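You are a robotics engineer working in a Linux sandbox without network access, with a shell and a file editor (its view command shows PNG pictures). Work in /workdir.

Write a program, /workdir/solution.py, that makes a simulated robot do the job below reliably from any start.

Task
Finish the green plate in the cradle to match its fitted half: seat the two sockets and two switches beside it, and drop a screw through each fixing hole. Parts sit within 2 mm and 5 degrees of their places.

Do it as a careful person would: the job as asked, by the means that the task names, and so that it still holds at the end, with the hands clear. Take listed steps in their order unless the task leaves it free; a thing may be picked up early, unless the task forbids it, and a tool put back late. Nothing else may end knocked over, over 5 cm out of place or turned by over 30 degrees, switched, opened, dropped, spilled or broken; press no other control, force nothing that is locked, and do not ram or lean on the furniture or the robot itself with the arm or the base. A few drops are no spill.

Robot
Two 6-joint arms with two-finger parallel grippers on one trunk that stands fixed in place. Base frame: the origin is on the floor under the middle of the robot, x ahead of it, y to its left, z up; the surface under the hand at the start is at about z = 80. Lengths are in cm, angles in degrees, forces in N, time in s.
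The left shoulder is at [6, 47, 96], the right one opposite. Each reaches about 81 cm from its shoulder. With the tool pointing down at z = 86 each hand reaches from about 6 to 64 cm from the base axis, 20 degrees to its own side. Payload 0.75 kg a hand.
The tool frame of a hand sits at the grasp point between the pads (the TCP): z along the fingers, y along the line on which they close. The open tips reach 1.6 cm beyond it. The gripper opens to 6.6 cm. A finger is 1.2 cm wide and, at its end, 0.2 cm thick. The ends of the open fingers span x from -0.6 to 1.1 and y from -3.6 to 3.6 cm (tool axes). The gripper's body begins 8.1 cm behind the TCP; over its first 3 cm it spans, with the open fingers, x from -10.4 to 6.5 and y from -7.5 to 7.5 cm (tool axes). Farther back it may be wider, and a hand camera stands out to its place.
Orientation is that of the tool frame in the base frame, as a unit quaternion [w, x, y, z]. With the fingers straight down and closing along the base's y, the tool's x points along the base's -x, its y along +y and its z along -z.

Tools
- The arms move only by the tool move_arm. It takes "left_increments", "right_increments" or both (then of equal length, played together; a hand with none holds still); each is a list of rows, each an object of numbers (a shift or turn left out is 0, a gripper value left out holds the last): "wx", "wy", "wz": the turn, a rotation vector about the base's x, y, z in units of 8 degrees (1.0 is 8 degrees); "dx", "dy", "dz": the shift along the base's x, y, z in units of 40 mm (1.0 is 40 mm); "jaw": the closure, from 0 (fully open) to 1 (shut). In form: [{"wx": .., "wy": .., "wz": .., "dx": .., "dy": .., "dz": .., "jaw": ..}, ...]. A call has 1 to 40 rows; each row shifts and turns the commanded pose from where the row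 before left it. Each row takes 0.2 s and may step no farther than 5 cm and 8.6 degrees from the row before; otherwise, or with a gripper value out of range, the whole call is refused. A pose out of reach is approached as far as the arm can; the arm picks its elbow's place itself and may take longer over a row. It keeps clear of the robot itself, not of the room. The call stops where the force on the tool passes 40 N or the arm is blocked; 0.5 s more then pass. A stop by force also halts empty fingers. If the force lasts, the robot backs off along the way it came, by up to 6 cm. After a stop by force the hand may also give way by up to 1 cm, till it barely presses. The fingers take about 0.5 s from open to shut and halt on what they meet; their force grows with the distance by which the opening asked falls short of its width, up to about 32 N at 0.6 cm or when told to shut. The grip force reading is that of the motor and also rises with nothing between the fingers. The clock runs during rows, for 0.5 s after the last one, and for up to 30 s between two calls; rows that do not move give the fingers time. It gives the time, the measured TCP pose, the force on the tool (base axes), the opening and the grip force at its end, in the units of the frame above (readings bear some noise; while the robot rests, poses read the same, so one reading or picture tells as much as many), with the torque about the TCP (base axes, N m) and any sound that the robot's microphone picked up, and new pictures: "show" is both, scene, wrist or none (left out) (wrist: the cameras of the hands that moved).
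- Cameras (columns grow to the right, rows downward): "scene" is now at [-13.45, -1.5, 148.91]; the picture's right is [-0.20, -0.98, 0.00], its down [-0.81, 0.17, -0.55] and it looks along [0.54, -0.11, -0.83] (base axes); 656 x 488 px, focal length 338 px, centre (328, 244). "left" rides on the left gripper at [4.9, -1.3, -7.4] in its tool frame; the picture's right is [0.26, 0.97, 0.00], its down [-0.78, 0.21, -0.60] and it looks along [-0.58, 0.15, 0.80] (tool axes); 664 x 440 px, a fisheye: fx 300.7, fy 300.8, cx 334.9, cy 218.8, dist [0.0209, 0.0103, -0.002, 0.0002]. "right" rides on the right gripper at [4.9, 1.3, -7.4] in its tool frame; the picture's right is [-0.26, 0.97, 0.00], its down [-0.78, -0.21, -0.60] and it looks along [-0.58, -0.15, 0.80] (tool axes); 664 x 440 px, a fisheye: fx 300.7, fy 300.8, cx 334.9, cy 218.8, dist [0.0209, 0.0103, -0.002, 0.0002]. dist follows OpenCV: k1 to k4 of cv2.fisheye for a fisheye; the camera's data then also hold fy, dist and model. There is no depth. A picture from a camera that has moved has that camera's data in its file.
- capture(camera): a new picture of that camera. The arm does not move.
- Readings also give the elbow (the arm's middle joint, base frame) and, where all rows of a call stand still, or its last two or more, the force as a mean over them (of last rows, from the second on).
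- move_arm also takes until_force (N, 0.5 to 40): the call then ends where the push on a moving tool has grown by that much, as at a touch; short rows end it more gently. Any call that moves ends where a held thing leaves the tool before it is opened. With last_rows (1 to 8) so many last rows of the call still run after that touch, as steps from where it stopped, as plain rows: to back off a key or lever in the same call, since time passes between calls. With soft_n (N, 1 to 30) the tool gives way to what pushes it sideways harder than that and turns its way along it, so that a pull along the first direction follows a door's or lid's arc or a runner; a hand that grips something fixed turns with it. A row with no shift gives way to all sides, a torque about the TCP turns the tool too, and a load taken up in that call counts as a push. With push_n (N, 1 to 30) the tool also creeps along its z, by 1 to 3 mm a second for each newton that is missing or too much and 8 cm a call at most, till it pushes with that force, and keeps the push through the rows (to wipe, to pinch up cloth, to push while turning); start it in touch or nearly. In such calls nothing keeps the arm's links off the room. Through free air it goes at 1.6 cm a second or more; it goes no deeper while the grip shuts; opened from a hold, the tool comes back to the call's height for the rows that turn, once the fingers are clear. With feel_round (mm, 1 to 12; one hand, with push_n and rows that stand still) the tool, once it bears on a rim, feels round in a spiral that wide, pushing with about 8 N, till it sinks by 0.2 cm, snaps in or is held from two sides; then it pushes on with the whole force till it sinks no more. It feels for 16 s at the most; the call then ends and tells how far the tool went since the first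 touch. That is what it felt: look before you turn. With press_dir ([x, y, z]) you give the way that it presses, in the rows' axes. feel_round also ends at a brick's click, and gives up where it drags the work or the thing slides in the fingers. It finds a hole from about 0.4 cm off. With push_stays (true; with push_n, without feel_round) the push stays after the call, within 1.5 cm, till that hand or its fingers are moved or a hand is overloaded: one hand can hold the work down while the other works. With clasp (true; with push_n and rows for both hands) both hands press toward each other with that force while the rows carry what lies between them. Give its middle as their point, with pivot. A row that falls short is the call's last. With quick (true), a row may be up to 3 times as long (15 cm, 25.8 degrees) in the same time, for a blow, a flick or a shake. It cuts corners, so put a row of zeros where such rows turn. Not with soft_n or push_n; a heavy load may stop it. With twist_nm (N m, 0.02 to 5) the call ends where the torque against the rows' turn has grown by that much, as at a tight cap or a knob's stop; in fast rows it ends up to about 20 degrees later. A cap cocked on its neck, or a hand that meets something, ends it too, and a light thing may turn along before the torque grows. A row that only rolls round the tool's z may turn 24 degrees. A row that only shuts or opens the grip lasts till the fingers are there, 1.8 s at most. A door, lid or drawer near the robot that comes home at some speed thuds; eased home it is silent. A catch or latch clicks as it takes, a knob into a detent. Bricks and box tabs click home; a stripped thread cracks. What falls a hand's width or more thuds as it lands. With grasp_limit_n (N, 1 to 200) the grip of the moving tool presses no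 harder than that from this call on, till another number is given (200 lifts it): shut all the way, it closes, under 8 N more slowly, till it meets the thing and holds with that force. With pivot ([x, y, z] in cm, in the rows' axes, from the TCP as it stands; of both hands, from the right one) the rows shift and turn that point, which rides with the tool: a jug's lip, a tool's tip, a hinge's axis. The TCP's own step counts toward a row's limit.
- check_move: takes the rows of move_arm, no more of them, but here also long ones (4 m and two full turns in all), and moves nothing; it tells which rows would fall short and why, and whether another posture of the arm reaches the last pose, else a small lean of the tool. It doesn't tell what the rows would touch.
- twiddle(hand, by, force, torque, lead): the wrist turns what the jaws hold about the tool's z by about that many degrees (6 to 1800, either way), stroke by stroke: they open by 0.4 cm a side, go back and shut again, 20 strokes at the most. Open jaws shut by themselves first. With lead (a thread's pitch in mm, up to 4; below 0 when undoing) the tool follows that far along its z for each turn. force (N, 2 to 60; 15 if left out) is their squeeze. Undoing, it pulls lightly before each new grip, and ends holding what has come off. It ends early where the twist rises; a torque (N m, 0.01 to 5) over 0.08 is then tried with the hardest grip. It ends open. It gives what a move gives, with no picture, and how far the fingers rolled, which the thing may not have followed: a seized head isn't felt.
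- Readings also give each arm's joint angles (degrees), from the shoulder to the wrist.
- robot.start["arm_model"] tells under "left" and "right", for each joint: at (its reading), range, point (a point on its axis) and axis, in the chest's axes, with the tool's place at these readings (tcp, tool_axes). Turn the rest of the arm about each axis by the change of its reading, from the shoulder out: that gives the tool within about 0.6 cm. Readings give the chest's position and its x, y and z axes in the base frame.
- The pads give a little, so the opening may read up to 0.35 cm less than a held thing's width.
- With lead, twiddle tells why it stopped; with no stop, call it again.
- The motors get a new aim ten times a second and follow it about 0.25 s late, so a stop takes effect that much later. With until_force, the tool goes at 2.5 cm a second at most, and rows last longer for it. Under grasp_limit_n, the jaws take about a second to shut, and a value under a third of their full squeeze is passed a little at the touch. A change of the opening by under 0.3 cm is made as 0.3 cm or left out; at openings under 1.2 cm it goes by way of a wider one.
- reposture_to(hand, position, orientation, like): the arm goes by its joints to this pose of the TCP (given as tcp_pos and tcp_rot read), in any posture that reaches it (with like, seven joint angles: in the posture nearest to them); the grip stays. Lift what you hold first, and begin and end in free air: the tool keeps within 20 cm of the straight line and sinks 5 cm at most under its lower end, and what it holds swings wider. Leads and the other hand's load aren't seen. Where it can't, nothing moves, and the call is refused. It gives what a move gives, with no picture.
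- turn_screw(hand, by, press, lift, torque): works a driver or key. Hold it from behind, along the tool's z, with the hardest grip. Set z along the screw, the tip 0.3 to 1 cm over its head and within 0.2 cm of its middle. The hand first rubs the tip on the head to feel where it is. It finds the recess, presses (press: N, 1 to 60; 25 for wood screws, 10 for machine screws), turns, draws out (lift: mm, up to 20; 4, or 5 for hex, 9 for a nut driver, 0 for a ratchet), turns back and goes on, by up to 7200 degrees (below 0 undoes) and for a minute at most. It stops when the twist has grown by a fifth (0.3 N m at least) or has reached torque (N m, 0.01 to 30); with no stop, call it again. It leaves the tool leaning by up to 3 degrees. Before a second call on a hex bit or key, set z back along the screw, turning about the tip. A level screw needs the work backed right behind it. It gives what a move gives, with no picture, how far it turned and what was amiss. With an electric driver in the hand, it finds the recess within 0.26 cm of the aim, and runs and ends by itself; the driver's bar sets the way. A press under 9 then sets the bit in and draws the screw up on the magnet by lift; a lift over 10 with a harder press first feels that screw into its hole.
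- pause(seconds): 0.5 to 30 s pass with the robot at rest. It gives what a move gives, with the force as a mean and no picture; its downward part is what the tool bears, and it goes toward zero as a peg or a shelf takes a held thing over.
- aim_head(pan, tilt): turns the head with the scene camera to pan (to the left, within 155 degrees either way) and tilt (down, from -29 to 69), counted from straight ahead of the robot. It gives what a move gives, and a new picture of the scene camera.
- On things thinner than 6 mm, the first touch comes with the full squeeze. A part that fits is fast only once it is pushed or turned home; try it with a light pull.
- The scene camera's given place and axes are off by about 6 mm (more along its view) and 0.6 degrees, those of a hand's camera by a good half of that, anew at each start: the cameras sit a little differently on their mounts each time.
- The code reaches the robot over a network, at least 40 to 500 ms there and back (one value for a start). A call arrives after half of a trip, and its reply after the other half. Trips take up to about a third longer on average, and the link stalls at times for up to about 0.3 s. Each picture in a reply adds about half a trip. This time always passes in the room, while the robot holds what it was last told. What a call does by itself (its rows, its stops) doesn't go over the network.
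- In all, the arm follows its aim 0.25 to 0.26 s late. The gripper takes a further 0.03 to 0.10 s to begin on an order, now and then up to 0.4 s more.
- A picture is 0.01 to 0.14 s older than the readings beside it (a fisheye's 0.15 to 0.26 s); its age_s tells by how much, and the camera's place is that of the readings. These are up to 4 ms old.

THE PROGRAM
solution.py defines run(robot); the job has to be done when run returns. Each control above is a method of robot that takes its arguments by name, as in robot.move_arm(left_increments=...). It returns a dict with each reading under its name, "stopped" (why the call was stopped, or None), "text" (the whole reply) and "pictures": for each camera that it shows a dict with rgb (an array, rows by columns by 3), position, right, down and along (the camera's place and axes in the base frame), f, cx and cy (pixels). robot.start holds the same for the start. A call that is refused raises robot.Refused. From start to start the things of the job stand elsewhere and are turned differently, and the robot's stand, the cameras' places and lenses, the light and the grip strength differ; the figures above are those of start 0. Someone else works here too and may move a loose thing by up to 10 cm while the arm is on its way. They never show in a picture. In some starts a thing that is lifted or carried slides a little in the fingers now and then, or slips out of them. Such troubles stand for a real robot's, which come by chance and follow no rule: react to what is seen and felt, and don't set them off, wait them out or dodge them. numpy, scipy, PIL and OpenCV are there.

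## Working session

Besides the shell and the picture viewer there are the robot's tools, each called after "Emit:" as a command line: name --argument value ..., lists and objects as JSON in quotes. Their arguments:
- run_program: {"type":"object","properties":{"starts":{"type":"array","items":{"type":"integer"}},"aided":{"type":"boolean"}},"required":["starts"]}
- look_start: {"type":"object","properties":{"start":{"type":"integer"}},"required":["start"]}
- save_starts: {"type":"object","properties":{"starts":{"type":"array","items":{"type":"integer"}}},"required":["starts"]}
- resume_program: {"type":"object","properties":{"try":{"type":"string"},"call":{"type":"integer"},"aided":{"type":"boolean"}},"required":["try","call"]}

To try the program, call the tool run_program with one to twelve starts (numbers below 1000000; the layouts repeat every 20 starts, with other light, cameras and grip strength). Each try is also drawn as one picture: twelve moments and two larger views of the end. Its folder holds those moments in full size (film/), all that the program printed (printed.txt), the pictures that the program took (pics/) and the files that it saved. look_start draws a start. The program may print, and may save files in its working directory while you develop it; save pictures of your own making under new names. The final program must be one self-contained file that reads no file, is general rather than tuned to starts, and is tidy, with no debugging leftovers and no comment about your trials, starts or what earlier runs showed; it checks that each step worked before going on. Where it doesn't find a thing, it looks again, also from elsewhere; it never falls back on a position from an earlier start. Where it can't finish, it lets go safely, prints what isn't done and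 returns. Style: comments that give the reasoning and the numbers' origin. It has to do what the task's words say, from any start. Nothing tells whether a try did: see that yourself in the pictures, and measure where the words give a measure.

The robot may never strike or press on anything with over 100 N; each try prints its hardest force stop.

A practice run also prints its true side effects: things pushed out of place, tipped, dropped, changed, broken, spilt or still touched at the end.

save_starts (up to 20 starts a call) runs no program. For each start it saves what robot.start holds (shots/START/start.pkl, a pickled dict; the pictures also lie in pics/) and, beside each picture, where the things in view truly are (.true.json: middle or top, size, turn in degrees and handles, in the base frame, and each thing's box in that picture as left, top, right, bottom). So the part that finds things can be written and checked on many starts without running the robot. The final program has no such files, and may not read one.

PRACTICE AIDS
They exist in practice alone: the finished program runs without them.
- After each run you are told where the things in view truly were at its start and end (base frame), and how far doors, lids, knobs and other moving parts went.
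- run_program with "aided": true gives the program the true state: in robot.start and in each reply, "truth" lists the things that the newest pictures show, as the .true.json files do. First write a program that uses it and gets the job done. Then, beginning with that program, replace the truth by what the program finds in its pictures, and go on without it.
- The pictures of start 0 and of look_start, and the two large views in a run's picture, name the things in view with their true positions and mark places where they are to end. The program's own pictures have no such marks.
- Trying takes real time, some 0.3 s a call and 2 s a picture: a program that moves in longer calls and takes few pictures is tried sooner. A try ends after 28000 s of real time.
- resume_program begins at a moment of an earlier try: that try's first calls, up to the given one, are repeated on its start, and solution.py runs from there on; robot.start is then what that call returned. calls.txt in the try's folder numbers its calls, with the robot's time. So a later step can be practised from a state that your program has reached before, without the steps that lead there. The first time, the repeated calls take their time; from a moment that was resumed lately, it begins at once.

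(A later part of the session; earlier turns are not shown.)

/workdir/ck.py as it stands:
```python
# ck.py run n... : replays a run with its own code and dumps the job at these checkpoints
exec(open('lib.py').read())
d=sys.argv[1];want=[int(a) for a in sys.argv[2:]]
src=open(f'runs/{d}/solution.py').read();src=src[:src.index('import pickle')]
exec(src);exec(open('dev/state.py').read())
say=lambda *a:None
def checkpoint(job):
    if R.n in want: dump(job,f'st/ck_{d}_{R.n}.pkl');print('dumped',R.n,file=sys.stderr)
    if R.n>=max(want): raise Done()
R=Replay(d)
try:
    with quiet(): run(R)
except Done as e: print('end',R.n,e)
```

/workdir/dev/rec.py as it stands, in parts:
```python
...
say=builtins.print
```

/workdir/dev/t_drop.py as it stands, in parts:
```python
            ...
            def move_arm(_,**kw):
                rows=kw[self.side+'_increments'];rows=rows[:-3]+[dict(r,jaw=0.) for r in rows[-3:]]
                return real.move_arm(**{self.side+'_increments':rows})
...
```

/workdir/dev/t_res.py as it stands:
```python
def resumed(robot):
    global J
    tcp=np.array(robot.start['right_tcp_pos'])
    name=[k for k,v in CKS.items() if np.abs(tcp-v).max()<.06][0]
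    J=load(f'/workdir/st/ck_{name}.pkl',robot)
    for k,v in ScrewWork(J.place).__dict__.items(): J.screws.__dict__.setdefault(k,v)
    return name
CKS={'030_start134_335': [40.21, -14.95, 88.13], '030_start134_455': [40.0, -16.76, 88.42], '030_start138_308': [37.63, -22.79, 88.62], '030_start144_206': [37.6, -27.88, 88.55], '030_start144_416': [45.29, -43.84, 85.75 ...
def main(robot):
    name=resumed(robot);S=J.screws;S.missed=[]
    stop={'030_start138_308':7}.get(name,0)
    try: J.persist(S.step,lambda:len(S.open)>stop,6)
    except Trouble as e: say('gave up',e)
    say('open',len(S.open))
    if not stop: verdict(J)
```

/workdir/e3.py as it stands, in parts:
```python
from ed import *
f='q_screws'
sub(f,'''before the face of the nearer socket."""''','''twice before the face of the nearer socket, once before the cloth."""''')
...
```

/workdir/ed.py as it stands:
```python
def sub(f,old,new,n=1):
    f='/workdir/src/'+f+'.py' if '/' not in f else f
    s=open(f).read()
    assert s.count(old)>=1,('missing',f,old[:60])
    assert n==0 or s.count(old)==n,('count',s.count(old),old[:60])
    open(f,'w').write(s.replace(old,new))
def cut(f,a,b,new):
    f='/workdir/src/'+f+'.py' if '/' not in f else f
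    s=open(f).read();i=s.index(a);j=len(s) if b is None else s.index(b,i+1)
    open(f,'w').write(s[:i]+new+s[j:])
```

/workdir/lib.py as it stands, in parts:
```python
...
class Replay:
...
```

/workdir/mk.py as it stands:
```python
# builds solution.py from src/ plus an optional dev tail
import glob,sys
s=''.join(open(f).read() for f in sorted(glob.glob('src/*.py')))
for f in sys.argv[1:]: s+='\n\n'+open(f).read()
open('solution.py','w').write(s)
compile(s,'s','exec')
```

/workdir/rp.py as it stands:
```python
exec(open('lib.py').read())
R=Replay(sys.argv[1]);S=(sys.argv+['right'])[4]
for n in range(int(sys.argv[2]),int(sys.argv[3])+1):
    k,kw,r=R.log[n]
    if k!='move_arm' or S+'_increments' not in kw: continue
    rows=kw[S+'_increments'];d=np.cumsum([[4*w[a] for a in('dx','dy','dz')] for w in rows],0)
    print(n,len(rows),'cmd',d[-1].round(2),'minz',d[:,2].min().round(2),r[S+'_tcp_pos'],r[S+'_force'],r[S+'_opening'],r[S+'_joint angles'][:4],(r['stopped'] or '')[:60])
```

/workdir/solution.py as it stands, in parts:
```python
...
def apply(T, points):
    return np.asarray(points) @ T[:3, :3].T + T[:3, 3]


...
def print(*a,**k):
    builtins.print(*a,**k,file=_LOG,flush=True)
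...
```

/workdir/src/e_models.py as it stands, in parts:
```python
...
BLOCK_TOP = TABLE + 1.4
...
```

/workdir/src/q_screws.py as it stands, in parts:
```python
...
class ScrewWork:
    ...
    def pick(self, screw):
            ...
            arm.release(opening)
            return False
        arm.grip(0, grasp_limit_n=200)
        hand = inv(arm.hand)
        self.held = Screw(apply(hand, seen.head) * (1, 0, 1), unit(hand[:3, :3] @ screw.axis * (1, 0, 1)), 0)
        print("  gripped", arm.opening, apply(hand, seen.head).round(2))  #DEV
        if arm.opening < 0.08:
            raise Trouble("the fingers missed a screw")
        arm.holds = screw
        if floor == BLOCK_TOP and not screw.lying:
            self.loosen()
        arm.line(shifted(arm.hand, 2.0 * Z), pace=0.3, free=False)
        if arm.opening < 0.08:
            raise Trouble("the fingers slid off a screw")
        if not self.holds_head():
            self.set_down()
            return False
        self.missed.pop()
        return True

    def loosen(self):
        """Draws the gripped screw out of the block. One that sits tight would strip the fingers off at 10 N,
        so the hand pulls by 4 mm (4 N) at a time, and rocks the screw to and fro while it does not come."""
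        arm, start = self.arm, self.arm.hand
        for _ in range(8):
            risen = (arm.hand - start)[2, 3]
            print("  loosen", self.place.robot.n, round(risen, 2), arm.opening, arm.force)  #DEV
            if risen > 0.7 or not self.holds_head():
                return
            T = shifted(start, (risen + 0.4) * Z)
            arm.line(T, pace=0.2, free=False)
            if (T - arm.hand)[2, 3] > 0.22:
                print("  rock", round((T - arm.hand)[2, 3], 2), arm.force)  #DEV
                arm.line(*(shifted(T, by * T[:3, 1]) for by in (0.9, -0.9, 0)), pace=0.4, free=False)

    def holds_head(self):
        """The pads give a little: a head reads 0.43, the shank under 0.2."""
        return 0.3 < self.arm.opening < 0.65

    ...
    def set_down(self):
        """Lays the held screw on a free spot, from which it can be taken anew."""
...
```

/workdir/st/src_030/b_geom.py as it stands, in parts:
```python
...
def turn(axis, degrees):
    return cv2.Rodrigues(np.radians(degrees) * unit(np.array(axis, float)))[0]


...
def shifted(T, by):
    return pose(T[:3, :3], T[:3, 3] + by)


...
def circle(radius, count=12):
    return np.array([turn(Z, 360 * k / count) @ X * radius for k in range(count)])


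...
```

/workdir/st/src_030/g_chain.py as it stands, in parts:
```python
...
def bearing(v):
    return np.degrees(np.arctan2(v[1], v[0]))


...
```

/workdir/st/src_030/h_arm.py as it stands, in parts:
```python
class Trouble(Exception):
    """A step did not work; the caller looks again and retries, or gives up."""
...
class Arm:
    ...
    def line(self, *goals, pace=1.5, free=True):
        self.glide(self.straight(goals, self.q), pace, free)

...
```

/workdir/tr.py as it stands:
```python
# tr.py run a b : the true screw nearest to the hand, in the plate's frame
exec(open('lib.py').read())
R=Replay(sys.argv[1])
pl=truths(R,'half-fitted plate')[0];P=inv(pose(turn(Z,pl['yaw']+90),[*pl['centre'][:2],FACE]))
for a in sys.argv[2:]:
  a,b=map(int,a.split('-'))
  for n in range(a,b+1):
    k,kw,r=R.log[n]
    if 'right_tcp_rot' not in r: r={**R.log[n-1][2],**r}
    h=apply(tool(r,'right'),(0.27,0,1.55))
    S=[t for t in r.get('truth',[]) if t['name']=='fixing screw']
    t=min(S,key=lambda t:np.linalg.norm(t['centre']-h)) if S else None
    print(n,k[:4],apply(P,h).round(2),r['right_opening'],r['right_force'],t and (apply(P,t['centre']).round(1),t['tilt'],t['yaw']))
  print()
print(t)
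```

```bash
cd /workdir && tail -22 runs/031_start138/solution.py; cat runs/031_start138/printed.txt | head -40; wc -l runs/03[123]_start138/calls.txt; sed -n '310,322p' runs/033_start138/calls.txt | cut -c1-150; python3 tr.py 033_start138 5-15
```

```text
import numpy as np
from scipy.spatial.transform import Rotation
def run(robot):
    def show(tag,r):
        S=[t for t in r.get('truth',[]) if t['name']=='fixing screw' and np.linalg.norm(np.subtract(t['centre'][:2],(33.6,-42.9)))<3]
        print(tag,r['right_tcp_pos'],r['right_opening'],r['right_force'],[(t['centre'],t['tilt'],t['yaw']) for t in S],(r['stopped'] or '')[:20])
    def piv(r):
        q=r['right_tcp_rot'];return (Rotation.from_quat([*q[1:],q[0]]).apply((.45,0,1.06))).tolist()
    r=robot.start
    r=robot.move_arm(right_increments=[dict(dz=.05,jaw=1)]*4);show('pull',r)
    for w in (1,-1,-1,1):
        r=robot.move_arm(right_increments=[dict(wz=.8*w,jaw=1)]*5,pivot=piv(r));show('twist',r)
    for d in ((1,0),(-1,0),(-1,0),(1,0),(0,1),(0,-1),(0,-1),(0,1)):
        r=robot.move_arm(right_increments=[dict(dx=.06*d[0],dy=.06*d[1],jaw=1)]*4);show(d,r)
    r=robot.move_arm(right_increments=[dict(dz=.05,jaw=1)]*6);show('pull',r)
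pull [33.33, -43.38, 83.89] 0.44 [6.4, 1.2, -16.3] [([33.6, -42.9, 81.8], 2, 165.0)] 
twist [33.58, -43.41, 84.52] 0.0 [1.0, 1.6, 2.0] [([33.6, -42.9, 81.8], 0, 166.0)] stopped in row 5 (ri
twist [33.72, -43.57, 84.59] 0.0 [3.3, -1.4, -0.4] [([33.6, -42.9, 81.8], 0, 166.0)] 
twist [33.23, -43.71, 84.47] 0.0 [-7.3, -4.6, 1.2] [([33.6, -42.9, 81.8], 0, 166.0)] 
twist [33.68, -43.41, 84.44] 0.0 [7.6, 2.2, -3.0] [([33.6, -42.9, 81.8], 0, 166.0)] 
(1, 0) [34.16, -43.44, 84.42] 0.0 [-7.4, -0.2, 0.8] [([33.6, -42.9, 81.8], 0, 166.0)] 
(-1, 0) [33.77, -43.54, 84.49] 0.0 [8.6, -0.9, -4.2] [([33.6, -42.9, 81.8], 0, 166.0)] 
(-1, 0) [32.8, -43.57, 84.52] 0.0 [7.8, -0.7, -3.7] [([33.6, -42.9, 81.8], 0, 166.0)] 
(1, 0) [33.15, -43.43, 84.38] 0.0 [-7.5, 0.8, 2.0] [([33.6, -42.9, 81.8], 0, 167.0)] 
(0, 1) [33.29, -42.69, 84.42] 0.0 [-6.6, -3.5, 0.6] [([33.6, -42.9, 81.8], 0, 167.0)] 
(0, -1) [33.42, -43.36, 84.42] 0.0 [0.3, 1.7, -1.6] [([33.6, -42.9, 81.8], 0, 165.0)] 
(0, -1) [33.61, -44.32, 84.43] 0.0 [4.1, 2.9, -3.8] [([33.6, -42.9, 81.8], 0, 167.0)] 
(0, 1) [33.49, -43.63, 84.44] 0.0 [-0.8, -1.5, -1.3] [([33.6, -42.9, 81.8], 0, 167.0)] 
pull [33.1, -43.7, 85.2] 0.0 [-1.1, -1.3, -7.2] [([33.6, -42.9, 81.8], 0, 167.0)] 
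  328 runs/031_start138/calls.txt
  331 runs/032_start138/calls.txt
  352 runs/033_start138/calls.txt
 1011 total
310 755.3 s capture
311 757.9 s move_arm
312 760.2 s move_arm
313 761.8 s move_arm
314 763.3 s move_arm
315 765.1 s move_arm
316 768.6 s move_arm
317 770.5 s move_arm
318 774.0 s move_arm
319 775.8 s move_arm
320 779.3 s move_arm
321 781.3 s move_arm
322 782.5 s move_arm
5 move [ -3.82 -28.43  -1.14] 1.6 [-1.2, 2.6, 0.6] (array([ -4.2, -27.9,  -1.5]), 1, 162.0)
6 move [ -3.86 -28.39  -1.15] 0.44 [1.6, 0.3, -0.6] (array([ -4.2, -27.9,  -1.5]), 1, 162.0)
7 move [ -4.03 -28.32  -1.09] 0.44 [5.5, 2.5, -7.9] (array([ -4.2, -27.9,  -1.5]), 0, 165.0)
8 move [ -4.12 -28.32  -1.01] 0.44 [0.8, 2.1, -5.2] (array([ -4.2, -27.9,  -1.5]), 0, 164.0)
9 move [ -4.18 -28.28  -0.95] 0.44 [1.7, 2.8, -8.8] (array([ -4.2, -27.9,  -1.5]), 0, 166.0)
10 move [ -4.19 -28.3   -0.83] 0.44 [0.9, 0.7, -6.5] (array([ -4.2, -27.9,  -1.4]), 2, 163.0)
11 move [ -4.18 -28.26  -0.8 ] 0.44 [4.8, 2.5, -8.3] (array([ -4.2, -27.9,  -1.4]), 1, 164.0)
12 move [ -4.19 -28.28  -0.7 ] 0.44 [-1.3, 2.4, -4.1] (array([ -4.2, -27.9,  -1.4]), 0, 164.0)
13 move [ -3.9  -28.53  -0.31] 0.0 [-0.2, -1.1, 0.2] (array([ -4.2, -27.9,  -1.4]), 0, 167.0)
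14 move [ -3.39 -28.54  -0.35] 0.0 [-3.5, 1.9, 8.7] (array([ -4.2, -27.9,  -1.4]), 1, 167.0)
15 move [ -3.66 -28.69  -0.64] 1.24 [-1.3, -1.3, 3.0] (array([ -4.2, -27.9,  -1.4]), 1, 166.0)

{'name': 'fixing screw', 'centre': [33.6, -42.9, 81.9], 'size': [0.6, 0.6, 1.8], 'yaw': 166.0, 'tilt': 1, 'foot_top_z': [81.0, 82.8]}
```

```bash
cd /workdir && cat > dev/x_head.py <<'E'
import numpy as np
from scipy.spatial.transform import Rotation
def run(robot):
    def show(tag,r):
        S=[t for t in r.get('truth',[]) if t['name']=='fixing screw' and np.linalg.norm(np.subtract(t['centre'][:2],(33.6,-42.9)))<7]
        print(tag,r['right_tcp_pos'],r['right_opening'],r['right_force'],[(t['centre'],t['tilt'],t['yaw'],t.get('foot_top_z')) for t in S],(r['stopped'] or '')[:20])
    def piv(r,down=0):
        q=r['right_tcp_rot'];return (Rotation.from_quat([*q[1:],q[0]]).apply((.4,0,1.06))-[0,0,down]).tolist()
    def go(P,**k):
        return robot.move_arm(right_increments=[dict(dx=d[0]/4,dy=d[1]/4,dz=d[2]/4,jaw=1) for d in np.diff(P,axis=0).tolist()],**k)
    r=robot.start
E
cp dev/x_head.py solution.py; cat >> solution.py <<'E'
    a=np.linspace(0,2*np.pi,25)
    show('o',go([[0,0,0],[.3,0,0],[.6,0,0]]))
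    for k in range(8):
        r=go(np.c_[.6*np.cos(a),1.2*np.sin(a),0*a]);show(k,r)
        if r['stopped']: break
    show('c',{**r,**robot.capture(camera='right')})
E
```

```text
(no output)
```

Emit:
resume_program --try "033_start138" --call 314 --aided true

```text
start 138: the program ran to its end; ended at 808 s after 10 calls; force stops 0; side effects: gp screw7 is still touched; picture: runs/034_start138/film.png
truly, at the start (base frame, cm): six amp socket middle [51.7, 10.0, 81.0], turned -131.0 degrees; fixing screw middle [25.9, -21.8, 80.2], turned 176.0 degrees; fixing screw middle [28.0, -34.3, 80.2], turned -29.0 degrees; piano switch middle [28.1, 23.3, 81.2], turned 45.0 degrees; fixing screw middle [31.1, -33.9, 80.9], turned -99.0 degrees; piano switch middle [40.0, 21.6, 81.2], turned -106.0 degrees; fixing screw middle [43.4, -37.8, 80.9], turned 89.0 degrees; fixing screw middle [41.6, -41.2, 80.9], turned -8.0 degrees; six amp socket middle [35.9, 12.7, 81.0], turned -137.0 degrees; fixing screw middle [33.6, -42.9, 81.8], turned 162.0 degrees; half-fitted plate middle [37.8, -15.0, 82.4], turned -90.0 degrees; cover plate middle [56.8, -33.4, 80.1], turned 164.0 degrees; upturned back box middle [75.1, -2.7, 82.3], turned -143.0 degrees
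truly, at the end (base frame, cm): six amp socket middle [37.7, -26.7, 82.3], turned -90.0 degrees; piano switch middle [37.8, -20.9, 82.5], turned 90.0 degrees; fixing screw middle [31.1, -33.9, 80.9], turned -99.0 degrees; piano switch middle [37.7, -23.2, 82.5], turned -90.0 degrees; six amp socket middle [37.7, -17.4, 82.3], turned -90.0 degrees; fixing screw middle [33.8, -43.3, 82.2], turned 155.0 degrees; cover plate middle [56.8, -33.4, 80.1], turned 164.0 degrees; half-fitted plate middle [37.8, -15.0, 82.4], turned -90.0 degrees; cover plate middle [73.5, -38.2, 84.7], turned -127.0 degrees; narrow varnished back box middle [73.5, -38.2, 82.3], turned -127.0 degrees
truly, parts that move: fan regulator knob turns from 0 (shut) to 240 (open) degrees: 0 at the start, 0 to 0 on the way, 0 at the end
o [33.78, -43.41, 83.72] 0.44 [-14.3, 0.1, 7.9] [] 
0 [34.16, -43.54, 83.74] 0.48 [-5.4, -0.6, 1.5] [] 
1 [33.97, -43.52, 83.65] 0.44 [-6.0, -1.4, 0.8] [] 
2 [34.12, -43.85, 83.72] 0.44 [-7.8, -3.3, 3.5] [] 
3 [34.03, -43.77, 83.66] 0.44 [-7.1, -2.9, 0.2] [] 
4 [34.03, -43.75, 83.66] 0.44 [-6.7, -3.5, 0.5] [] 
5 [34.01, -43.67, 83.61] 0.44 [-6.6, -3.3, 1.0] [] 
6 [33.97, -43.73, 83.65] 0.44 [-6.4, -3.1, 0.8] [] 
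7 [34.01, -43.74, 83.61] 0.44 [-6.7, -3.2, 1.6] [] 
c [34.01, -43.74, 83.61] 0.44 [-6.7, -3.2, 1.6] [([33.7, -43.3, 82.2], 31, 155.0, [81.3, 83.2])]
```

```bash
cd /workdir && cat > e4.py <<'E'
from ed import *
f='q_screws'
cut(f,'    def loosen(self):','    def holds_head(self):','''    def loosen(self):
        """Tries a screw in the block with a pull of 4 mm (7 N). One that sits tight would strip the fingers off
        at 10 N, but works its way up when it is stirred with no pull; the arm is twice as soft sideways as outward."""
        arm, start = self.arm, self.arm.hand
        outward = turn(Z, bearing(start[:3, 3] - arm.chain.shoulder))
        ring = [shifted(start, outward @ (point * (0.45, 1, 0))) for point in circle(1)]
        for _ in range(6):
            before = arm.hand
            arm.line(shifted(before, 0.4 * Z), pace=0.2, free=False)
            print("  loosen", self.place.robot.n, round((arm.hand - before)[2, 3], 2), arm.opening, arm.force)  #DEV
            if (arm.hand - before)[2, 3] > 0.18:
                return
            arm.line(start, *ring, ring[0], start, pace=0.25, free=False)

''')
E
python3 e4.py; python3 mk.py dev/rec.py dev/t_full.py dev/state.py dev/t_res.py
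```

```text
(no output)
```

Emit:
resume_program --try "030_start138" --call 308 --aided true

```text
start 138: the program ran to its end; ended at 749 s after 0 calls; force stops 0; side effects: none; picture: runs/035_start138/film.png
truly, at the start (base frame, cm): six amp socket middle [51.7, 10.0, 81.0], turned -131.0 degrees; fixing screw middle [25.9, -21.8, 80.2], turned 176.0 degrees; fixing screw middle [28.0, -34.3, 80.2], turned -29.0 degrees; piano switch middle [28.1, 23.3, 81.2], turned 45.0 degrees; fixing screw middle [31.1, -33.9, 80.9], turned -99.0 degrees; piano switch middle [40.0, 21.6, 81.2], turned -106.0 degrees; fixing screw middle [43.4, -37.8, 80.9], turned 89.0 degrees; fixing screw middle [41.6, -41.2, 80.9], turned -8.0 degrees; six amp socket middle [35.9, 12.7, 81.0], turned -137.0 degrees; fixing screw middle [33.6, -42.9, 81.8], turned 162.0 degrees; half-fitted plate middle [37.8, -15.0, 82.4], turned -90.0 degrees; cover plate middle [56.8, -33.4, 80.1], turned 164.0 degrees; upturned back box middle [75.1, -2.7, 82.3], turned -143.0 degrees
truly, at the end (base frame, cm): six amp socket middle [37.7, -26.7, 82.3], turned -90.0 degrees; fixing screw middle [25.9, -21.8, 80.2], turned 176.0 degrees; fixing screw middle [28.0, -34.3, 80.2], turned -29.0 degrees; piano switch middle [37.8, -20.9, 82.5], turned 90.0 degrees; fixing screw middle [31.1, -33.9, 80.9], turned -99.0 degrees; piano switch middle [37.7, -23.2, 82.5], turned -90.0 degrees; fixing screw middle [43.4, -37.8, 80.9], turned 89.0 degrees; six amp socket middle [37.7, -17.4, 82.3], turned -90.0 degrees; half-fitted plate middle [37.8, -15.0, 82.4], turned -90.0 degrees; cover plate middle [56.8, -33.4, 80.1], turned 164.0 degrees; cover plate middle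 [73.5, -38.2, 84.7], turned -127.0 degrees; narrow varnished back box middle [73.5, -38.2, 82.3], turned -127.0 degrees; upturned back box middle [75.1, -2.7, 82.3], turned -143.0 degrees; fan regulator knob middle [79.5, -9.7, 86.4], turned to 0.0 degrees (shut 0.0, open 240.0); fan regulator board middle [79.5, -9.7, 82.7], turned -143.0 degrees
truly, parts that move: fan regulator knob turns from 0 (shut) to 240 (open) degrees: 0 at the start, 0 to 0 on the way, 0 at the end
Traceback (most recent call last):
  File "solution.py", line 2507, in run
    try: main(R)
         ~~~~^^^
  File "solution.py", line 2587, in main
    name=resumed(robot);S=J.screws;S.missed=[]
  File "solution.py", line 2581, in resumed
    name=[k for k,v in CKS.items() if np.abs(tcp-v).max()<.06][0]
         ~~~~~~~~~~~~~~~~~~~~~~~~~~~~~~~~~~~~~~~~~~~~~~~~~~~~~^^^
IndexError: list index out of range
```

Emit:
resume_program --try "030_start134" --call 335 --aided true

```text
start 134: the program ran to its end; ended at 1230 s after 191 calls; force stops 0; side effects: none; picture: runs/036_start134/film.png
truly, at the start (base frame, cm): six amp socket middle [44.0, 16.9, 81.0], turned -85.0 degrees; fixing screw middle [33.6, -22.8, 80.9], turned -18.0 degrees; fixing screw middle [30.7, -24.5, 80.9], turned 89.0 degrees; piano switch middle [31.5, 26.8, 81.2], turned -116.0 degrees; fixing screw middle [35.5, -37.9, 80.2], turned 156.0 degrees; fixing screw middle [35.5, -41.1, 80.2], turned 78.0 degrees; piano switch middle [51.3, 22.6, 81.2], turned -20.0 degrees; fixing screw middle [43.3, -35.9, 80.9], turned -139.0 degrees; fixing screw middle [42.0, -30.3, 80.9], turned -60.0 degrees; six amp socket middle [33.5, 15.8, 81.0], turned -74.0 degrees; fixing screw middle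 [41.0, -43.1, 80.9], turned 124.0 degrees; fixing screw middle [48.9, -34.7, 80.9], turned -130.0 degrees; two-socket carton middle [67.2, -79.0, 81.5], turned -126.0 degrees; four-switch carton middle [63.7, -83.7, 81.5], turned 54.0 degrees; two-socket carton middle [60.2, -88.5, 81.5], turned -126.0 degrees; torn carton middle [71.6, -80.7, 83.2], turned -80.0 degrees
truly, at the end (base frame, cm): six amp socket middle [42.7, -21.7, 82.3], turned -90.0 degrees; fixing screw middle [40.4, -18.2, 82.6], turned -51.0 degrees; fixing screw middle [40.4, -15.9, 82.6], turned 57.0 degrees; piano switch middle [42.7, -15.9, 82.5], turned -91.0 degrees; fixing screw middle [45.0, -18.2, 82.6], turned -83.0 degrees; piano switch middle [42.7, -18.2, 82.5], turned -90.0 degrees; fixing screw middle [40.5, -12.4, 82.6], turned -99.0 degrees; six amp socket middle [42.8, -12.4, 82.3], turned -90.0 degrees; fixing screw middle [40.4, -21.7, 82.6], turned -112.0 degrees; half-fitted plate middle [42.8, -10.0, 82.4], turned -90.0 degrees; cover plate middle [61.8, -28.4, 80.1], turned 164.0 degrees; cover plate middle [78.5, -33.2, 84.7], turned -127.0 degrees; narrow varnished back box middle [78.5, -33.2, 82.3], turned -127.0 degrees
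truly, parts that move: fan regulator knob turns from 0 (shut) to 240 (open) degrees: 0 at the start, 0 to 0 on the way, 0 at the end
39 the fingers missed a screw
open 0
Traceback (most recent call last):
  File "solution.py", line 2507, in run
    try: main(R)
         ~~~~^^^
  File "solution.py", line 2592, in main
    if not stop: verdict(J)
                 ~~~~~~~^^^
  File "solution.py", line 2527, in verdict
    W.overview(apply(W.plate,-10*Y));T=list(R.truth)
    ~~~~~~~~~~^^^^^^^^^^^^^^^^^^^^^^
  File "solution.py", line 1192, in overview
    way = target - self.robot.start["pictures"]["scene"]["position"]
                   ~~~~~~~~~~~~~~~~~~~~~~~~~~~~^^^^^^^^^
KeyError: 'scene'
```

```bash
cd /workdir && python3 - <<'E'
from ed import *
sub('dev/t_res.py',"    name=[k for k,v in CKS.items() if np.abs(tcp-v).max()<.06][0]\n","    name=min(CKS,key=lambda k:np.abs(tcp-CKS[k]).max());say(name,tcp-CKS[name])\n    robot.start['pictures'].setdefault('scene',{'position':np.array([-13.45,-1.5,148.9])})\n")
E
grep -v "settle\|look" runs/036_start134/log.txt; python3 mk.py dev/rec.py dev/t_full.py dev/state.py dev/t_res.py
```

```text
===== 0 0 4
inspect 6 [(0.75, 1, [35.0, -36.5, 80.3])]
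inspect 12 [(0.68, 1, [35.5, -40.4, 80.3]), (0.42, 1, [33.5, -40.6, 80.3])]
grasp [ 35.02 -36.51  80.28] True cost 77 3.0 7 axis [-0.29  0.92  0.25] room 0.62
  seen 0.78 [0.   0.03 0.  ]
===== 25 0 4
inspect 31 [(0.71, 1, [34.6, -43.3, 80.3]), (0.68, 1, [35.6, -41.8, 80.3])]
grasp [ 34.58 -43.34  80.28] True cost 117 1.6 1 axis [0.82 0.   0.57] room 0.34
  seen 0.72 [0.   0.03 0.  ]
  gripped 0.0 [ 0.06 -0.05  0.27]
Trying again: the fingers missed a screw.
===== 42 0 4
inspect 48 [(0.72, 1, [35.7, -41.7, 80.3]), (0.5, 1, [33.6, -42.4, 80.3])]
grasp [ 35.67 -41.73  80.28] True cost 43 1.6 1 axis [1.   0.   0.09] room 0.62
  seen 0.78 [0.03 0.03 0.  ]
  gripped 0.43 [-0.16  0.18 -0.07]
  straighten from 85 tilt 50 at [-0.  -6.3  0.4] 23
  held 70 [-0.09  0.   -0.04] slant 20.0 lean 0.0 score 320 tip moved [0.07 0.   0.04]
  hole [-0.01 -0.09 -0.  ] 0.92
  peck 76 [ 0.13 -0.01 -0.17]
    on [-0.06 -0.01 -0.56]
    on [-0.02  0.02 -0.96]
  state -8.11 2.3 dot -0.14 width 0.54
===== 82 0 3
inspect 88 [(0.39, 0, [32.9, -22.1, 81.5])]
inspect 94 []
grasp [ 32.89 -22.13  81.5 ] False cost 2 1.6 1 axis [0.34 0.   0.94] room 2.39
  seen 0.48 [0.08 0.16 0.  ]
  gripped 0.43 [ 0.11  0.05 -0.51]
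  held 110 [ 0.08  0.   -0.53] slant 22.1 lean 3.5 score 355 tip moved [ 0.03  0.1  -0.04]
  hole [ 0.   -0.02 -0.  ] 0.89
  peck 117 [ 0.01 -0.04 -0.29]
    on [-0.01 -0.05 -0.67]
    on [-0.   -0.01 -0.96]
  state -8.11 -2.3 dot -0.19 width 0.54
===== 123 0 2
inspect 129 [(0.74, 1, [34.6, -43.3, 80.3])]
grasp [ 34.55 -43.27  80.28] True cost 100 1.6 1 axis [1.   0.   0.09] room 0.87
  seen 0.75 [ 0.06 -0.03  0.  ]
  gripped 0.43 [ 0.12  0.02 -0.24]
  straighten from 85 tilt 50 at [-0.  -6.7  0.5] 23
  held 150 [ 0.22  0.   -0.19] slant 19.0 lean 1.5 score 332 tip moved [0.07 0.04 0.06]
  hole [-0.01 -0.05 -0.  ] 0.96
  peck 155 [-0.04  0.02 -0.29]
    on [ 0.09  0.11 -0.56]
    on [-0.04  0.05 -0.97]
  state -11.63 2.3 dot -0.2 width 0.56
===== 161 0 1
inspect 167 [(0.44, 0, [48.2, -34.1, 81.4])]
grasp [ 48.17 -34.07  81.4 ] False cost 0 1.6 1 axis [0.34 0.   0.94] room 4.3
  seen 0.63 [0.26 0.04 0.  ]
  gripped 0.43 [-0.02  0.09 -0.55]
  held 180 [-0.02  0.   -0.55] slant 19.8 lean 0.0 score 352 tip moved [0. 0. 0.]
  hole [-0.04 -0.03  0.  ] 0.96
  peck 185 [ 0.05 -0.02 -0.31]
    on [ 0.11 -0.05 -0.59]
    on [ 0.12  0.   -0.89]
  state -11.63 -2.3 dot -0.16 width 0.54
cpu 22 MB 195
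```

Emit:
resume_program --try "030_start138" --call 308 --aided true

```text
start 138: the program ran to its end; ended at 841 s after 41 calls; force stops 0; side effects: none; picture: runs/037_start138/film.png
truly, at the start (base frame, cm): six amp socket middle [51.7, 10.0, 81.0], turned -131.0 degrees; fixing screw middle [25.9, -21.8, 80.2], turned 176.0 degrees; fixing screw middle [28.0, -34.3, 80.2], turned -29.0 degrees; piano switch middle [28.1, 23.3, 81.2], turned 45.0 degrees; fixing screw middle [31.1, -33.9, 80.9], turned -99.0 degrees; piano switch middle [40.0, 21.6, 81.2], turned -106.0 degrees; fixing screw middle [43.4, -37.8, 80.9], turned 89.0 degrees; fixing screw middle [41.6, -41.2, 80.9], turned -8.0 degrees; six amp socket middle [35.9, 12.7, 81.0], turned -137.0 degrees; fixing screw middle [33.6, -42.9, 81.8], turned 162.0 degrees; half-fitted plate middle [37.8, -15.0, 82.4], turned -90.0 degrees; cover plate middle [56.8, -33.4, 80.1], turned 164.0 degrees; upturned back box middle [75.1, -2.7, 82.3], turned -143.0 degrees
truly, at the end (base frame, cm): six amp socket middle [37.8, -26.7, 82.3], turned -90.0 degrees; piano switch middle [37.8, -20.9, 82.5], turned 90.0 degrees; fixing screw middle [40.1, -17.3, 82.6], turned -37.0 degrees; piano switch middle [37.7, -23.2, 82.5], turned -90.0 degrees; six amp socket middle [37.8, -17.4, 82.3], turned -89.0 degrees; half-fitted plate middle [37.8, -15.0, 82.4], turned -90.0 degrees; cover plate middle [56.8, -33.4, 80.1], turned 164.0 degrees; upturned back box middle [75.1, -2.7, 82.3], turned -143.0 degrees; cover plate middle [73.5, -38.2, 84.7], turned -127.0 degrees; narrow varnished back box middle [73.5, -38.2, 82.3], turned -127.0 degrees; fan regulator knob middle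 [79.5, -9.7, 86.4], turned to 0.0 degrees (shut 0.0, open 240.0); fan regulator board middle [79.5, -9.7, 82.7], turned -143.0 degrees
truly, parts that move: fan regulator knob turns from 0 (shut) to 240 (open) degrees: 0 at the start, 0 to 0 on the way, 0 at the end
030_start138_308 [-0.06 -0.01  0.  ]
10 the right arm stopped in row 25 (right hand): the held thing left the tool
open 7
```

```bash
cd /workdir && grep -v "settle\|look" runs/037_start138/log.txt; python3 tr.py 037_start138 5-20; python3 rp.py 037_start138 6 11
```

```text
===== 0 0 8
grasp [ 33.37 -42.96  82.65] False cost 1 1.6 1 axis [0.34 0.   0.94] room 6.88
  seen 0.77 [ 0.04 -0.02  0.  ]
  gripped 0.44 [ 0.2  -0.03 -0.47]
  loosen 9 0.1 0.44 [5.2, 0.4, -7.7]
Trying again: the right arm stopped in row 25 (right hand): the held thing left the tool.
===== 13 0 8
inspect 19 [(0.86, 0, [33.4, -43.0, 82.6])]
grasp [ 31.15 -33.91  81.7 ] False cost 2 1.6 1 axis [0.34 0.   0.94] room 0.91
  seen 0.87 [0.02 0.   0.  ]
  gripped 0.42 [ 0.25 -0.1  -0.48]
  held 31 [ 0.25 -0.   -0.48] slant 19.3 lean -1.5 score 353 tip moved [-0.03 -0.04  0.01]
  hole [-0.07 -0.03  0.  ] 0.97
  peck 35 [-0.02 -0.   -0.25]
    on [-0.03  0.05 -0.64]
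    on [ 0.11  0.07 -0.91]
  state -2.33 2.3 dot -0.19 width 0.52
cpu 3 MB 193
5 move [ -3.73 -28.37   0.03] 1.6 [1.4, 0.0, 0.8] (array([ -4.2, -27.9,  -1.5]), 1, 162.0)
6 move [ -3.77 -28.43  -0.06] 1.6 [0.5, -0.5, 0.1] (array([ -4.2, -27.9,  -1.5]), 1, 162.0)
7 move [ -3.77 -28.44  -1.11] 1.6 [-3.2, 0.9, 2.0] (array([ -4.2, -27.9,  -1.5]), 1, 162.0)
8 move [ -3.76 -28.39  -1.11] 0.44 [1.4, 0.2, -0.5] (array([ -4.2, -27.9,  -1.5]), 1, 162.0)
9 move [ -3.96 -28.33  -1.  ] 0.44 [5.2, 0.4, -7.7] (array([ -4.2, -27.9,  -1.5]), 0, 164.0)
10 move [ -3.17 -28.47  -0.83] 0.0 [0.9, -1.1, 1.8] (array([ -4.2, -27.9,  -1.5]), 0, 165.0)
11 move [ -2.86 -28.52  -1.25] 0.0 [-2.5, 1.3, 2.6] (array([ -4.2, -27.9,  -1.4]), 0, 166.0)
12 move [ -2.86 -28.51  -1.25] 1.2 [1.4, 1.8, 2.6] (array([ -4.2, -27.9,  -1.4]), 1, 167.0)
13 move [ -2.79 -28.39   1.3 ] 1.2 [2.3, 2.0, -2.7] (array([ -4.2, -27.9,  -1.4]), 1, 167.0)
14 move [ -3.35 -24.12   2.59] 6.6 [-1.5, -1.0, 0.9] (array([ -4.2, -27.9,  -1.4]), 1, 167.0)
15 capt [ -3.35 -24.12   2.59] 6.6 [-1.5, -1.0, 0.9] (array([ -4.2, -27.9,  -1.4]), 1, 167.0)
16 move [ -1.49 -28.01   3.39] 6.6 [1.5, 0.6, -0.2] (array([ -4.2, -27.9,  -1.4]), 1, 167.0)
17 capt [ -1.49 -28.01   3.39] 6.6 [1.5, 0.6, -0.2] (array([ -4.2, -27.9,  -1.4]), 1, 167.0)
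18 move [ -2.62 -31.31   3.33] 6.6 [2.2, -0.4, -0.4] (array([ -4.2, -27.9,  -1.4]), 1, 167.0)
19 capt [ -2.62 -31.31   3.33] 6.6 [2.2, -0.4, -0.4] (array([ -4.2, -27.9,  -1.4]), 1, 167.0)
20 move [ -6.67 -19.49   0.57] 3.0 [-2.6, -2.2, 2.0] (array([ -6.7, -18.9,  -2.4]), 0, -99.0)

{'name': 'fixing screw', 'centre': [31.1, -33.9, 80.9], 'size': [0.6, 0.6, 1.8], 'yaw': -99.0, 'tilt': 0, 'foot_top_z': [80.0, 81.8]}
6 4 cmd [ 0.    0.01 -0.02] minz -0.32 [33.77, -43.46, 84.84] [0.5, -0.5, 0.1] 1.6 [10.1, -7.5, 0.0, 147.0] 
7 8 cmd [ 0.   -0.08 -1.12] minz -1.42 [33.76, -43.47, 83.79] [-3.2, 0.9, 2.0] 1.6 [10.2, -5.3, 0.0, 147.8] 
8 3 cmd [0. 0. 0.] minz 0.0 [33.77, -43.42, 83.79] [1.4, 0.2, -0.5] 0.44 [10.3, -5.3, 0.0, 147.8] 
9 6 cmd [0.05 0.05 0.5 ] minz 0.5 [33.59, -43.36, 83.9] [5.2, 0.4, -7.7] 0.44 [10.5, -5.5, 0.0, 147.5] 
10 28 cmd [-0.01 -0.02 -0.41] minz -0.68 [34.33, -43.49, 84.06] [0.9, -1.1, 1.8] 0.0 [10.4, -5.2, 0.0, 147.2] stopped in row 25 (right hand): the held thing left the tool
11 3 cmd [ 0.21 -0.36 -0.54] minz -0.54 [34.64, -43.58, 83.64] [-2.5, 1.3, 2.6] 0.0 [8.7, -4.0, 0.0, 147.2] 
```

```bash
cd /workdir && cp dev/x_head.py solution.py; cat >> solution.py <<'E'
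    robot.capture(camera='right')
    a=np.linspace(0,np.pi,11)
    for k in range(12):
        r=go(np.c_[0*a,(-1)**k*1.5*np.sin(a),0*a]);show(k,r)
        if r['stopped']: break
    show('c',{**r,**robot.capture(camera='right')})
E
```

```text
(no output)
```

Emit:
resume_program --try "033_start138" --call 314 --aided true

```text
start 138: the program ran to its end; ended at 780 s after 8 calls; force stops 0; side effects: none; picture: runs/038_start138/film.png
truly, at the start (base frame, cm): six amp socket middle [51.7, 10.0, 81.0], turned -131.0 degrees; fixing screw middle [25.9, -21.8, 80.2], turned 176.0 degrees; fixing screw middle [28.0, -34.3, 80.2], turned -29.0 degrees; piano switch middle [28.1, 23.3, 81.2], turned 45.0 degrees; fixing screw middle [31.1, -33.9, 80.9], turned -99.0 degrees; piano switch middle [40.0, 21.6, 81.2], turned -106.0 degrees; fixing screw middle [43.4, -37.8, 80.9], turned 89.0 degrees; fixing screw middle [41.6, -41.2, 80.9], turned -8.0 degrees; six amp socket middle [35.9, 12.7, 81.0], turned -137.0 degrees; fixing screw middle [33.6, -42.9, 81.8], turned 162.0 degrees; half-fitted plate middle [37.8, -15.0, 82.4], turned -90.0 degrees; cover plate middle [56.8, -33.4, 80.1], turned 164.0 degrees; upturned back box middle [75.1, -2.7, 82.3], turned -143.0 degrees
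truly, at the end (base frame, cm): six amp socket middle [37.7, -26.7, 82.3], turned -90.0 degrees; piano switch middle [37.8, -20.9, 82.5], turned 90.0 degrees; fixing screw middle [31.1, -33.9, 80.9], turned -99.0 degrees; piano switch middle [37.7, -23.2, 82.5], turned -90.0 degrees; six amp socket middle [37.7, -17.4, 82.3], turned -90.0 degrees; fixing screw middle [33.6, -43.1, 82.1], turned 158.0 degrees; cover plate middle [56.8, -33.4, 80.1], turned 164.0 degrees; half-fitted plate middle [37.8, -15.0, 82.4], turned -90.0 degrees; cover plate middle [73.5, -38.2, 84.7], turned -127.0 degrees; narrow varnished back box middle [73.5, -38.2, 82.3], turned -127.0 degrees
0 [33.7, -43.41, 83.66] 0.48 [3.1, 2.5, -1.0] [([33.6, -42.9, 81.8], 0, 157.0, [81.0, 82.7])] 
1 [33.86, -43.52, 83.74] 0.48 [0.4, 0.3, 0.5] [([33.6, -42.9, 81.9], 4, 157.0, [81.1, 82.8])] 
2 [33.75, -43.37, 83.67] 0.48 [3.2, 2.7, 0.8] [([33.6, -42.9, 82.0], 1, 157.0, [81.1, 82.9])] 
3 [33.96, -43.74, 83.86] 0.44 [-0.5, -3.3, 1.0] [([33.6, -43.1, 82.0], 13, 157.0, [81.1, 83.0])] 
4 [33.84, -43.36, 83.74] 0.48 [5.0, 2.3, -0.6] [([33.6, -42.9, 82.1], 1, 157.0, [81.2, 83.0])] 
5 [34.42, -43.78, 84.12] 0.0 [1.8, -0.8, 0.4] [([33.6, -43.1, 82.1], 19, 158.0, [81.1, 83.0])] stopped in row 10 (r
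c [34.42, -43.78, 84.12] 0.0 [1.8, -0.8, 0.4] [([33.6, -43.1, 82.1], 19, 158.0, [81.1, 83.0])]
```

```bash
cd /workdir && cat > e4.py <<'E'
from ed import *
f='q_screws'
sub(f,"(0.45, 1, 0)","(0.25, 1.1, 0)")
sub(f,"arm.line(start, *ring, ring[0], start, pace=0.25, free=False)","arm.line(start, *ring, *ring, ring[0], start, pace=0.3, free=False)")
sub(f,"the arm is twice as soft sideways as outward","the arm is much softer sideways than outward")
cut(f,"        arm.holds = screw\n","    def loosen",'''        arm.holds = screw
        if self.holds_head():
            self.missed.pop()
        if floor == BLOCK_TOP and not screw.lying:
            self.loosen()
        arm.line(shifted(arm.hand, 2.0 * Z), pace=0.3, free=False)
        if arm.opening < 0.08:
            raise Trouble("the fingers slid off a screw")
        if not self.holds_head():
            self.set_down()
        return arm.holds is not None

''')
sub('dev/t_res.py',"stop={'030_start138_308':7}.get(name,0)","stop=len(S.open)-1 if '138' in name or '158' in name else 0")
E
python3 e4.py; grep -n "=====\|^grasp\|Trying" runs/030_start158/log.txt | head -30
```

```text
1:===== 0 4 8
14:===== 31 4 8
39:===== 57 3 8
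61:===== 81 3 8
86:===== 105 2 8
105:===== 125 2 8
128:===== 147 1 8
148:===== 168 1 8
172:===== 191 0 8
173:grasp [ 33.29 -42.98  82.6 ] False cost 1 (1.6, True) axis [0.34 0.   0.94] room 7.02
185:Trying again: the right arm stopped in row 7 (right hand): the held thing left the tool.
186:===== 206 0 8
191:grasp [ 39.4 -52.   81.7] False cost 1 (1.6, True) axis [0.34 0.   0.94] room 3.32
244:===== 275 0 7
245:grasp [ 41.29 -41.44  81.7 ] False cost 0 (1.6, True) axis [0.34 0.   0.94] room 0.99
264:===== 297 0 6
269:grasp [ 31.05 -33.95  81.65] False cost 2 (1.6, True) axis [0.34 0.   0.94] room 0.86
291:===== 328 0 5
296:grasp [ 43.16 -38.13  81.5 ] False cost 0 (1.6, True) axis [0.34 0.   0.94] room 3.38
317:===== 358 0 4
322:grasp [ 41.9  -43.97  81.5 ] False cost 0 (1.6, True) axis [0.34 0.   0.94] room 3.34
340:===== 385 0 3
341:grasp [ 33.26 -42.98  82.4 ] False cost 1 (1.6, True) axis [0.34 0.   0.94] room 7.83
348:Trying again: the right arm stopped in row 8 (right hand): the held thing left the tool.
349:===== 395 0 3
358:grasp [ 27.53 -34.93  80.28] True cost 32 (1.6, True) axis [-1.    0.    0.09] room 2.52
380:===== 436 0 2
389:grasp [ 26.13 -20.89  80.28] True cost 20 (1.6, True) axis [ 1.   -0.    0.09] room 5.17
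410:===== 476 0 1
426:grasp [ 33.28 -42.96  82.7 ] False cost 1 (1.6, True) axis [0.34 0.   0.94] room 8.13
```

```bash
cd /workdir && python3 ck.py 030_start158 191 && python3 - <<'E'
exec(open('lib.py').read())
from ed import sub
R=Replay('030_start158');p=R.log[190][2]['right_tcp_pos'];print(p)
sub('dev/t_res.py',"CKS={","CKS={'030_start158_191':%s,"%p)
E
python3 mk.py dev/rec.py dev/t_full.py dev/state.py dev/t_res.py
```

```text
end 191 
[37.71, -22.37, 88.62]dumped 191
```

Emit:
resume_program --try "030_start138" --call 308 --aided true

```text
start 138: the program ran to its end; ended at 848 s after 37 calls; force stops 0; side effects: none; picture: runs/039_start138/film.png
truly, at the start (base frame, cm): six amp socket middle [51.7, 10.0, 81.0], turned -131.0 degrees; fixing screw middle [25.9, -21.8, 80.2], turned 176.0 degrees; fixing screw middle [28.0, -34.3, 80.2], turned -29.0 degrees; piano switch middle [28.1, 23.3, 81.2], turned 45.0 degrees; fixing screw middle [31.1, -33.9, 80.9], turned -99.0 degrees; piano switch middle [40.0, 21.6, 81.2], turned -106.0 degrees; fixing screw middle [43.4, -37.8, 80.9], turned 89.0 degrees; fixing screw middle [41.6, -41.2, 80.9], turned -8.0 degrees; six amp socket middle [35.9, 12.7, 81.0], turned -137.0 degrees; fixing screw middle [33.6, -42.9, 81.8], turned 162.0 degrees; half-fitted plate middle [37.8, -15.0, 82.4], turned -90.0 degrees; cover plate middle [56.8, -33.4, 80.1], turned 164.0 degrees; upturned back box middle [75.1, -2.7, 82.3], turned -143.0 degrees
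truly, at the end (base frame, cm): six amp socket middle [37.7, -26.7, 82.3], turned -90.0 degrees; piano switch middle [37.8, -20.9, 82.5], turned 90.0 degrees; piano switch middle [37.7, -23.2, 82.5], turned -90.0 degrees; six amp socket middle [37.7, -17.4, 82.3], turned -91.0 degrees; fixing screw middle [40.0, -17.4, 82.6], turned -155.0 degrees; half-fitted plate middle [37.8, -15.0, 82.4], turned -90.0 degrees; cover plate middle [56.8, -33.4, 80.1], turned 164.0 degrees; upturned back box middle [75.1, -2.7, 82.3], turned -143.0 degrees; cover plate middle [73.5, -38.2, 84.7], turned -127.0 degrees; narrow varnished back box middle [73.5, -38.2, 82.3], turned -127.0 degrees; fan regulator knob middle [79.5, -9.7, 86.4], turned to 0.0 degrees (shut 0.0, open 240.0); fan regulator board middle [79.5, -9.7, 82.7], turned -143.0 degrees
truly, parts that move: fan regulator knob turns from 0 (shut) to 240 (open) degrees: 0 at the start, 0 to 0 on the way, 0 at the end
030_start138_308 [-0.06 -0.01  0.  ]
open 7
```

Emit:
resume_program --try "030_start158" --call 191 --aided true

```text
start 158: the program ran to its end; ended at 701 s after 109 calls; force stops 0; side effects: none; picture: runs/040_start158/film.png
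truly, at the start (base frame, cm): six amp socket middle [51.7, 10.0, 81.0], turned -131.0 degrees; fixing screw middle [25.9, -21.8, 80.2], turned 176.0 degrees; fixing screw middle [28.0, -34.3, 80.2], turned -29.0 degrees; piano switch middle [28.1, 23.3, 81.2], turned 45.0 degrees; fixing screw middle [31.1, -33.9, 80.9], turned -99.0 degrees; piano switch middle [40.0, 21.6, 81.2], turned -106.0 degrees; six amp socket middle [35.9, 12.7, 81.0], turned -137.0 degrees; fixing screw middle [33.6, -42.9, 81.8], turned 162.0 degrees; half-fitted plate middle [37.8, -15.0, 82.4], turned -90.0 degrees; cover plate middle [56.8, -33.4, 80.1], turned 164.0 degrees; upturned back box middle [75.1, -2.7, 82.3], turned -143.0 degrees
truly, at the end (base frame, cm): six amp socket middle [37.8, -26.6, 82.3], turned -89.0 degrees; fixing screw middle [25.9, -21.8, 80.2], turned 176.0 degrees; fixing screw middle [28.0, -34.3, 80.2], turned -29.0 degrees; piano switch middle [37.8, -20.8, 82.5], turned -89.0 degrees; fixing screw middle [31.1, -33.9, 80.9], turned -99.0 degrees; fixing screw middle [39.9, -51.8, 80.9], turned -161.0 degrees; piano switch middle [37.7, -23.0, 82.5], turned -90.0 degrees; fixing screw middle [41.6, -41.2, 80.9], turned -8.0 degrees; six amp socket middle [37.8, -17.3, 82.3], turned -90.0 degrees; fixing screw middle [33.6, -42.9, 81.7], turned 157.0 degrees; cover plate middle [56.8, -33.4, 80.1], turned 164.0 degrees; half-fitted plate middle [37.8, -15.0, 82.4], turned -90.0 degrees; cover plate middle [73.5, -38.2, 84.7], turned -127.0 degrees; narrow varnished back box middle [73.5, -38.2, 82.3], turned -127.0 degrees
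truly, parts that move: fan regulator knob turns from 0 (shut) to 240 (open) degrees: 0 at the start, 0 to 0 on the way, 0 at the end; red fan regulator board second rocker turns from -8 (shut) to 8 (open) degrees: -8 at the start, -8 to -8 on the way, -8 at the end; red fan regulator board first rocker turns from -8 (shut) to 8 (open) degrees: -8 at the start, -8 to -8 on the way, -8 at the end
030_start158_191 [ 0.02 -0.01 -0.01]
21 the right arm stopped in row 7 (right hand): the held thing left the tool
40 the right arm stopped in row 6 (right hand): the held thing left the tool
56 the right arm stopped in row 6 (right hand): the held thing left the tool
72 the right arm stopped in row 6 (right hand): the held thing left the tool
89 the right arm stopped in row 6 (right hand): the held thing left the tool
106 the right arm stopped in row 6 (right hand): the held thing left the tool
gave up the right arm stopped in row 6 (right hand): the held thing left the tool
open 8
```

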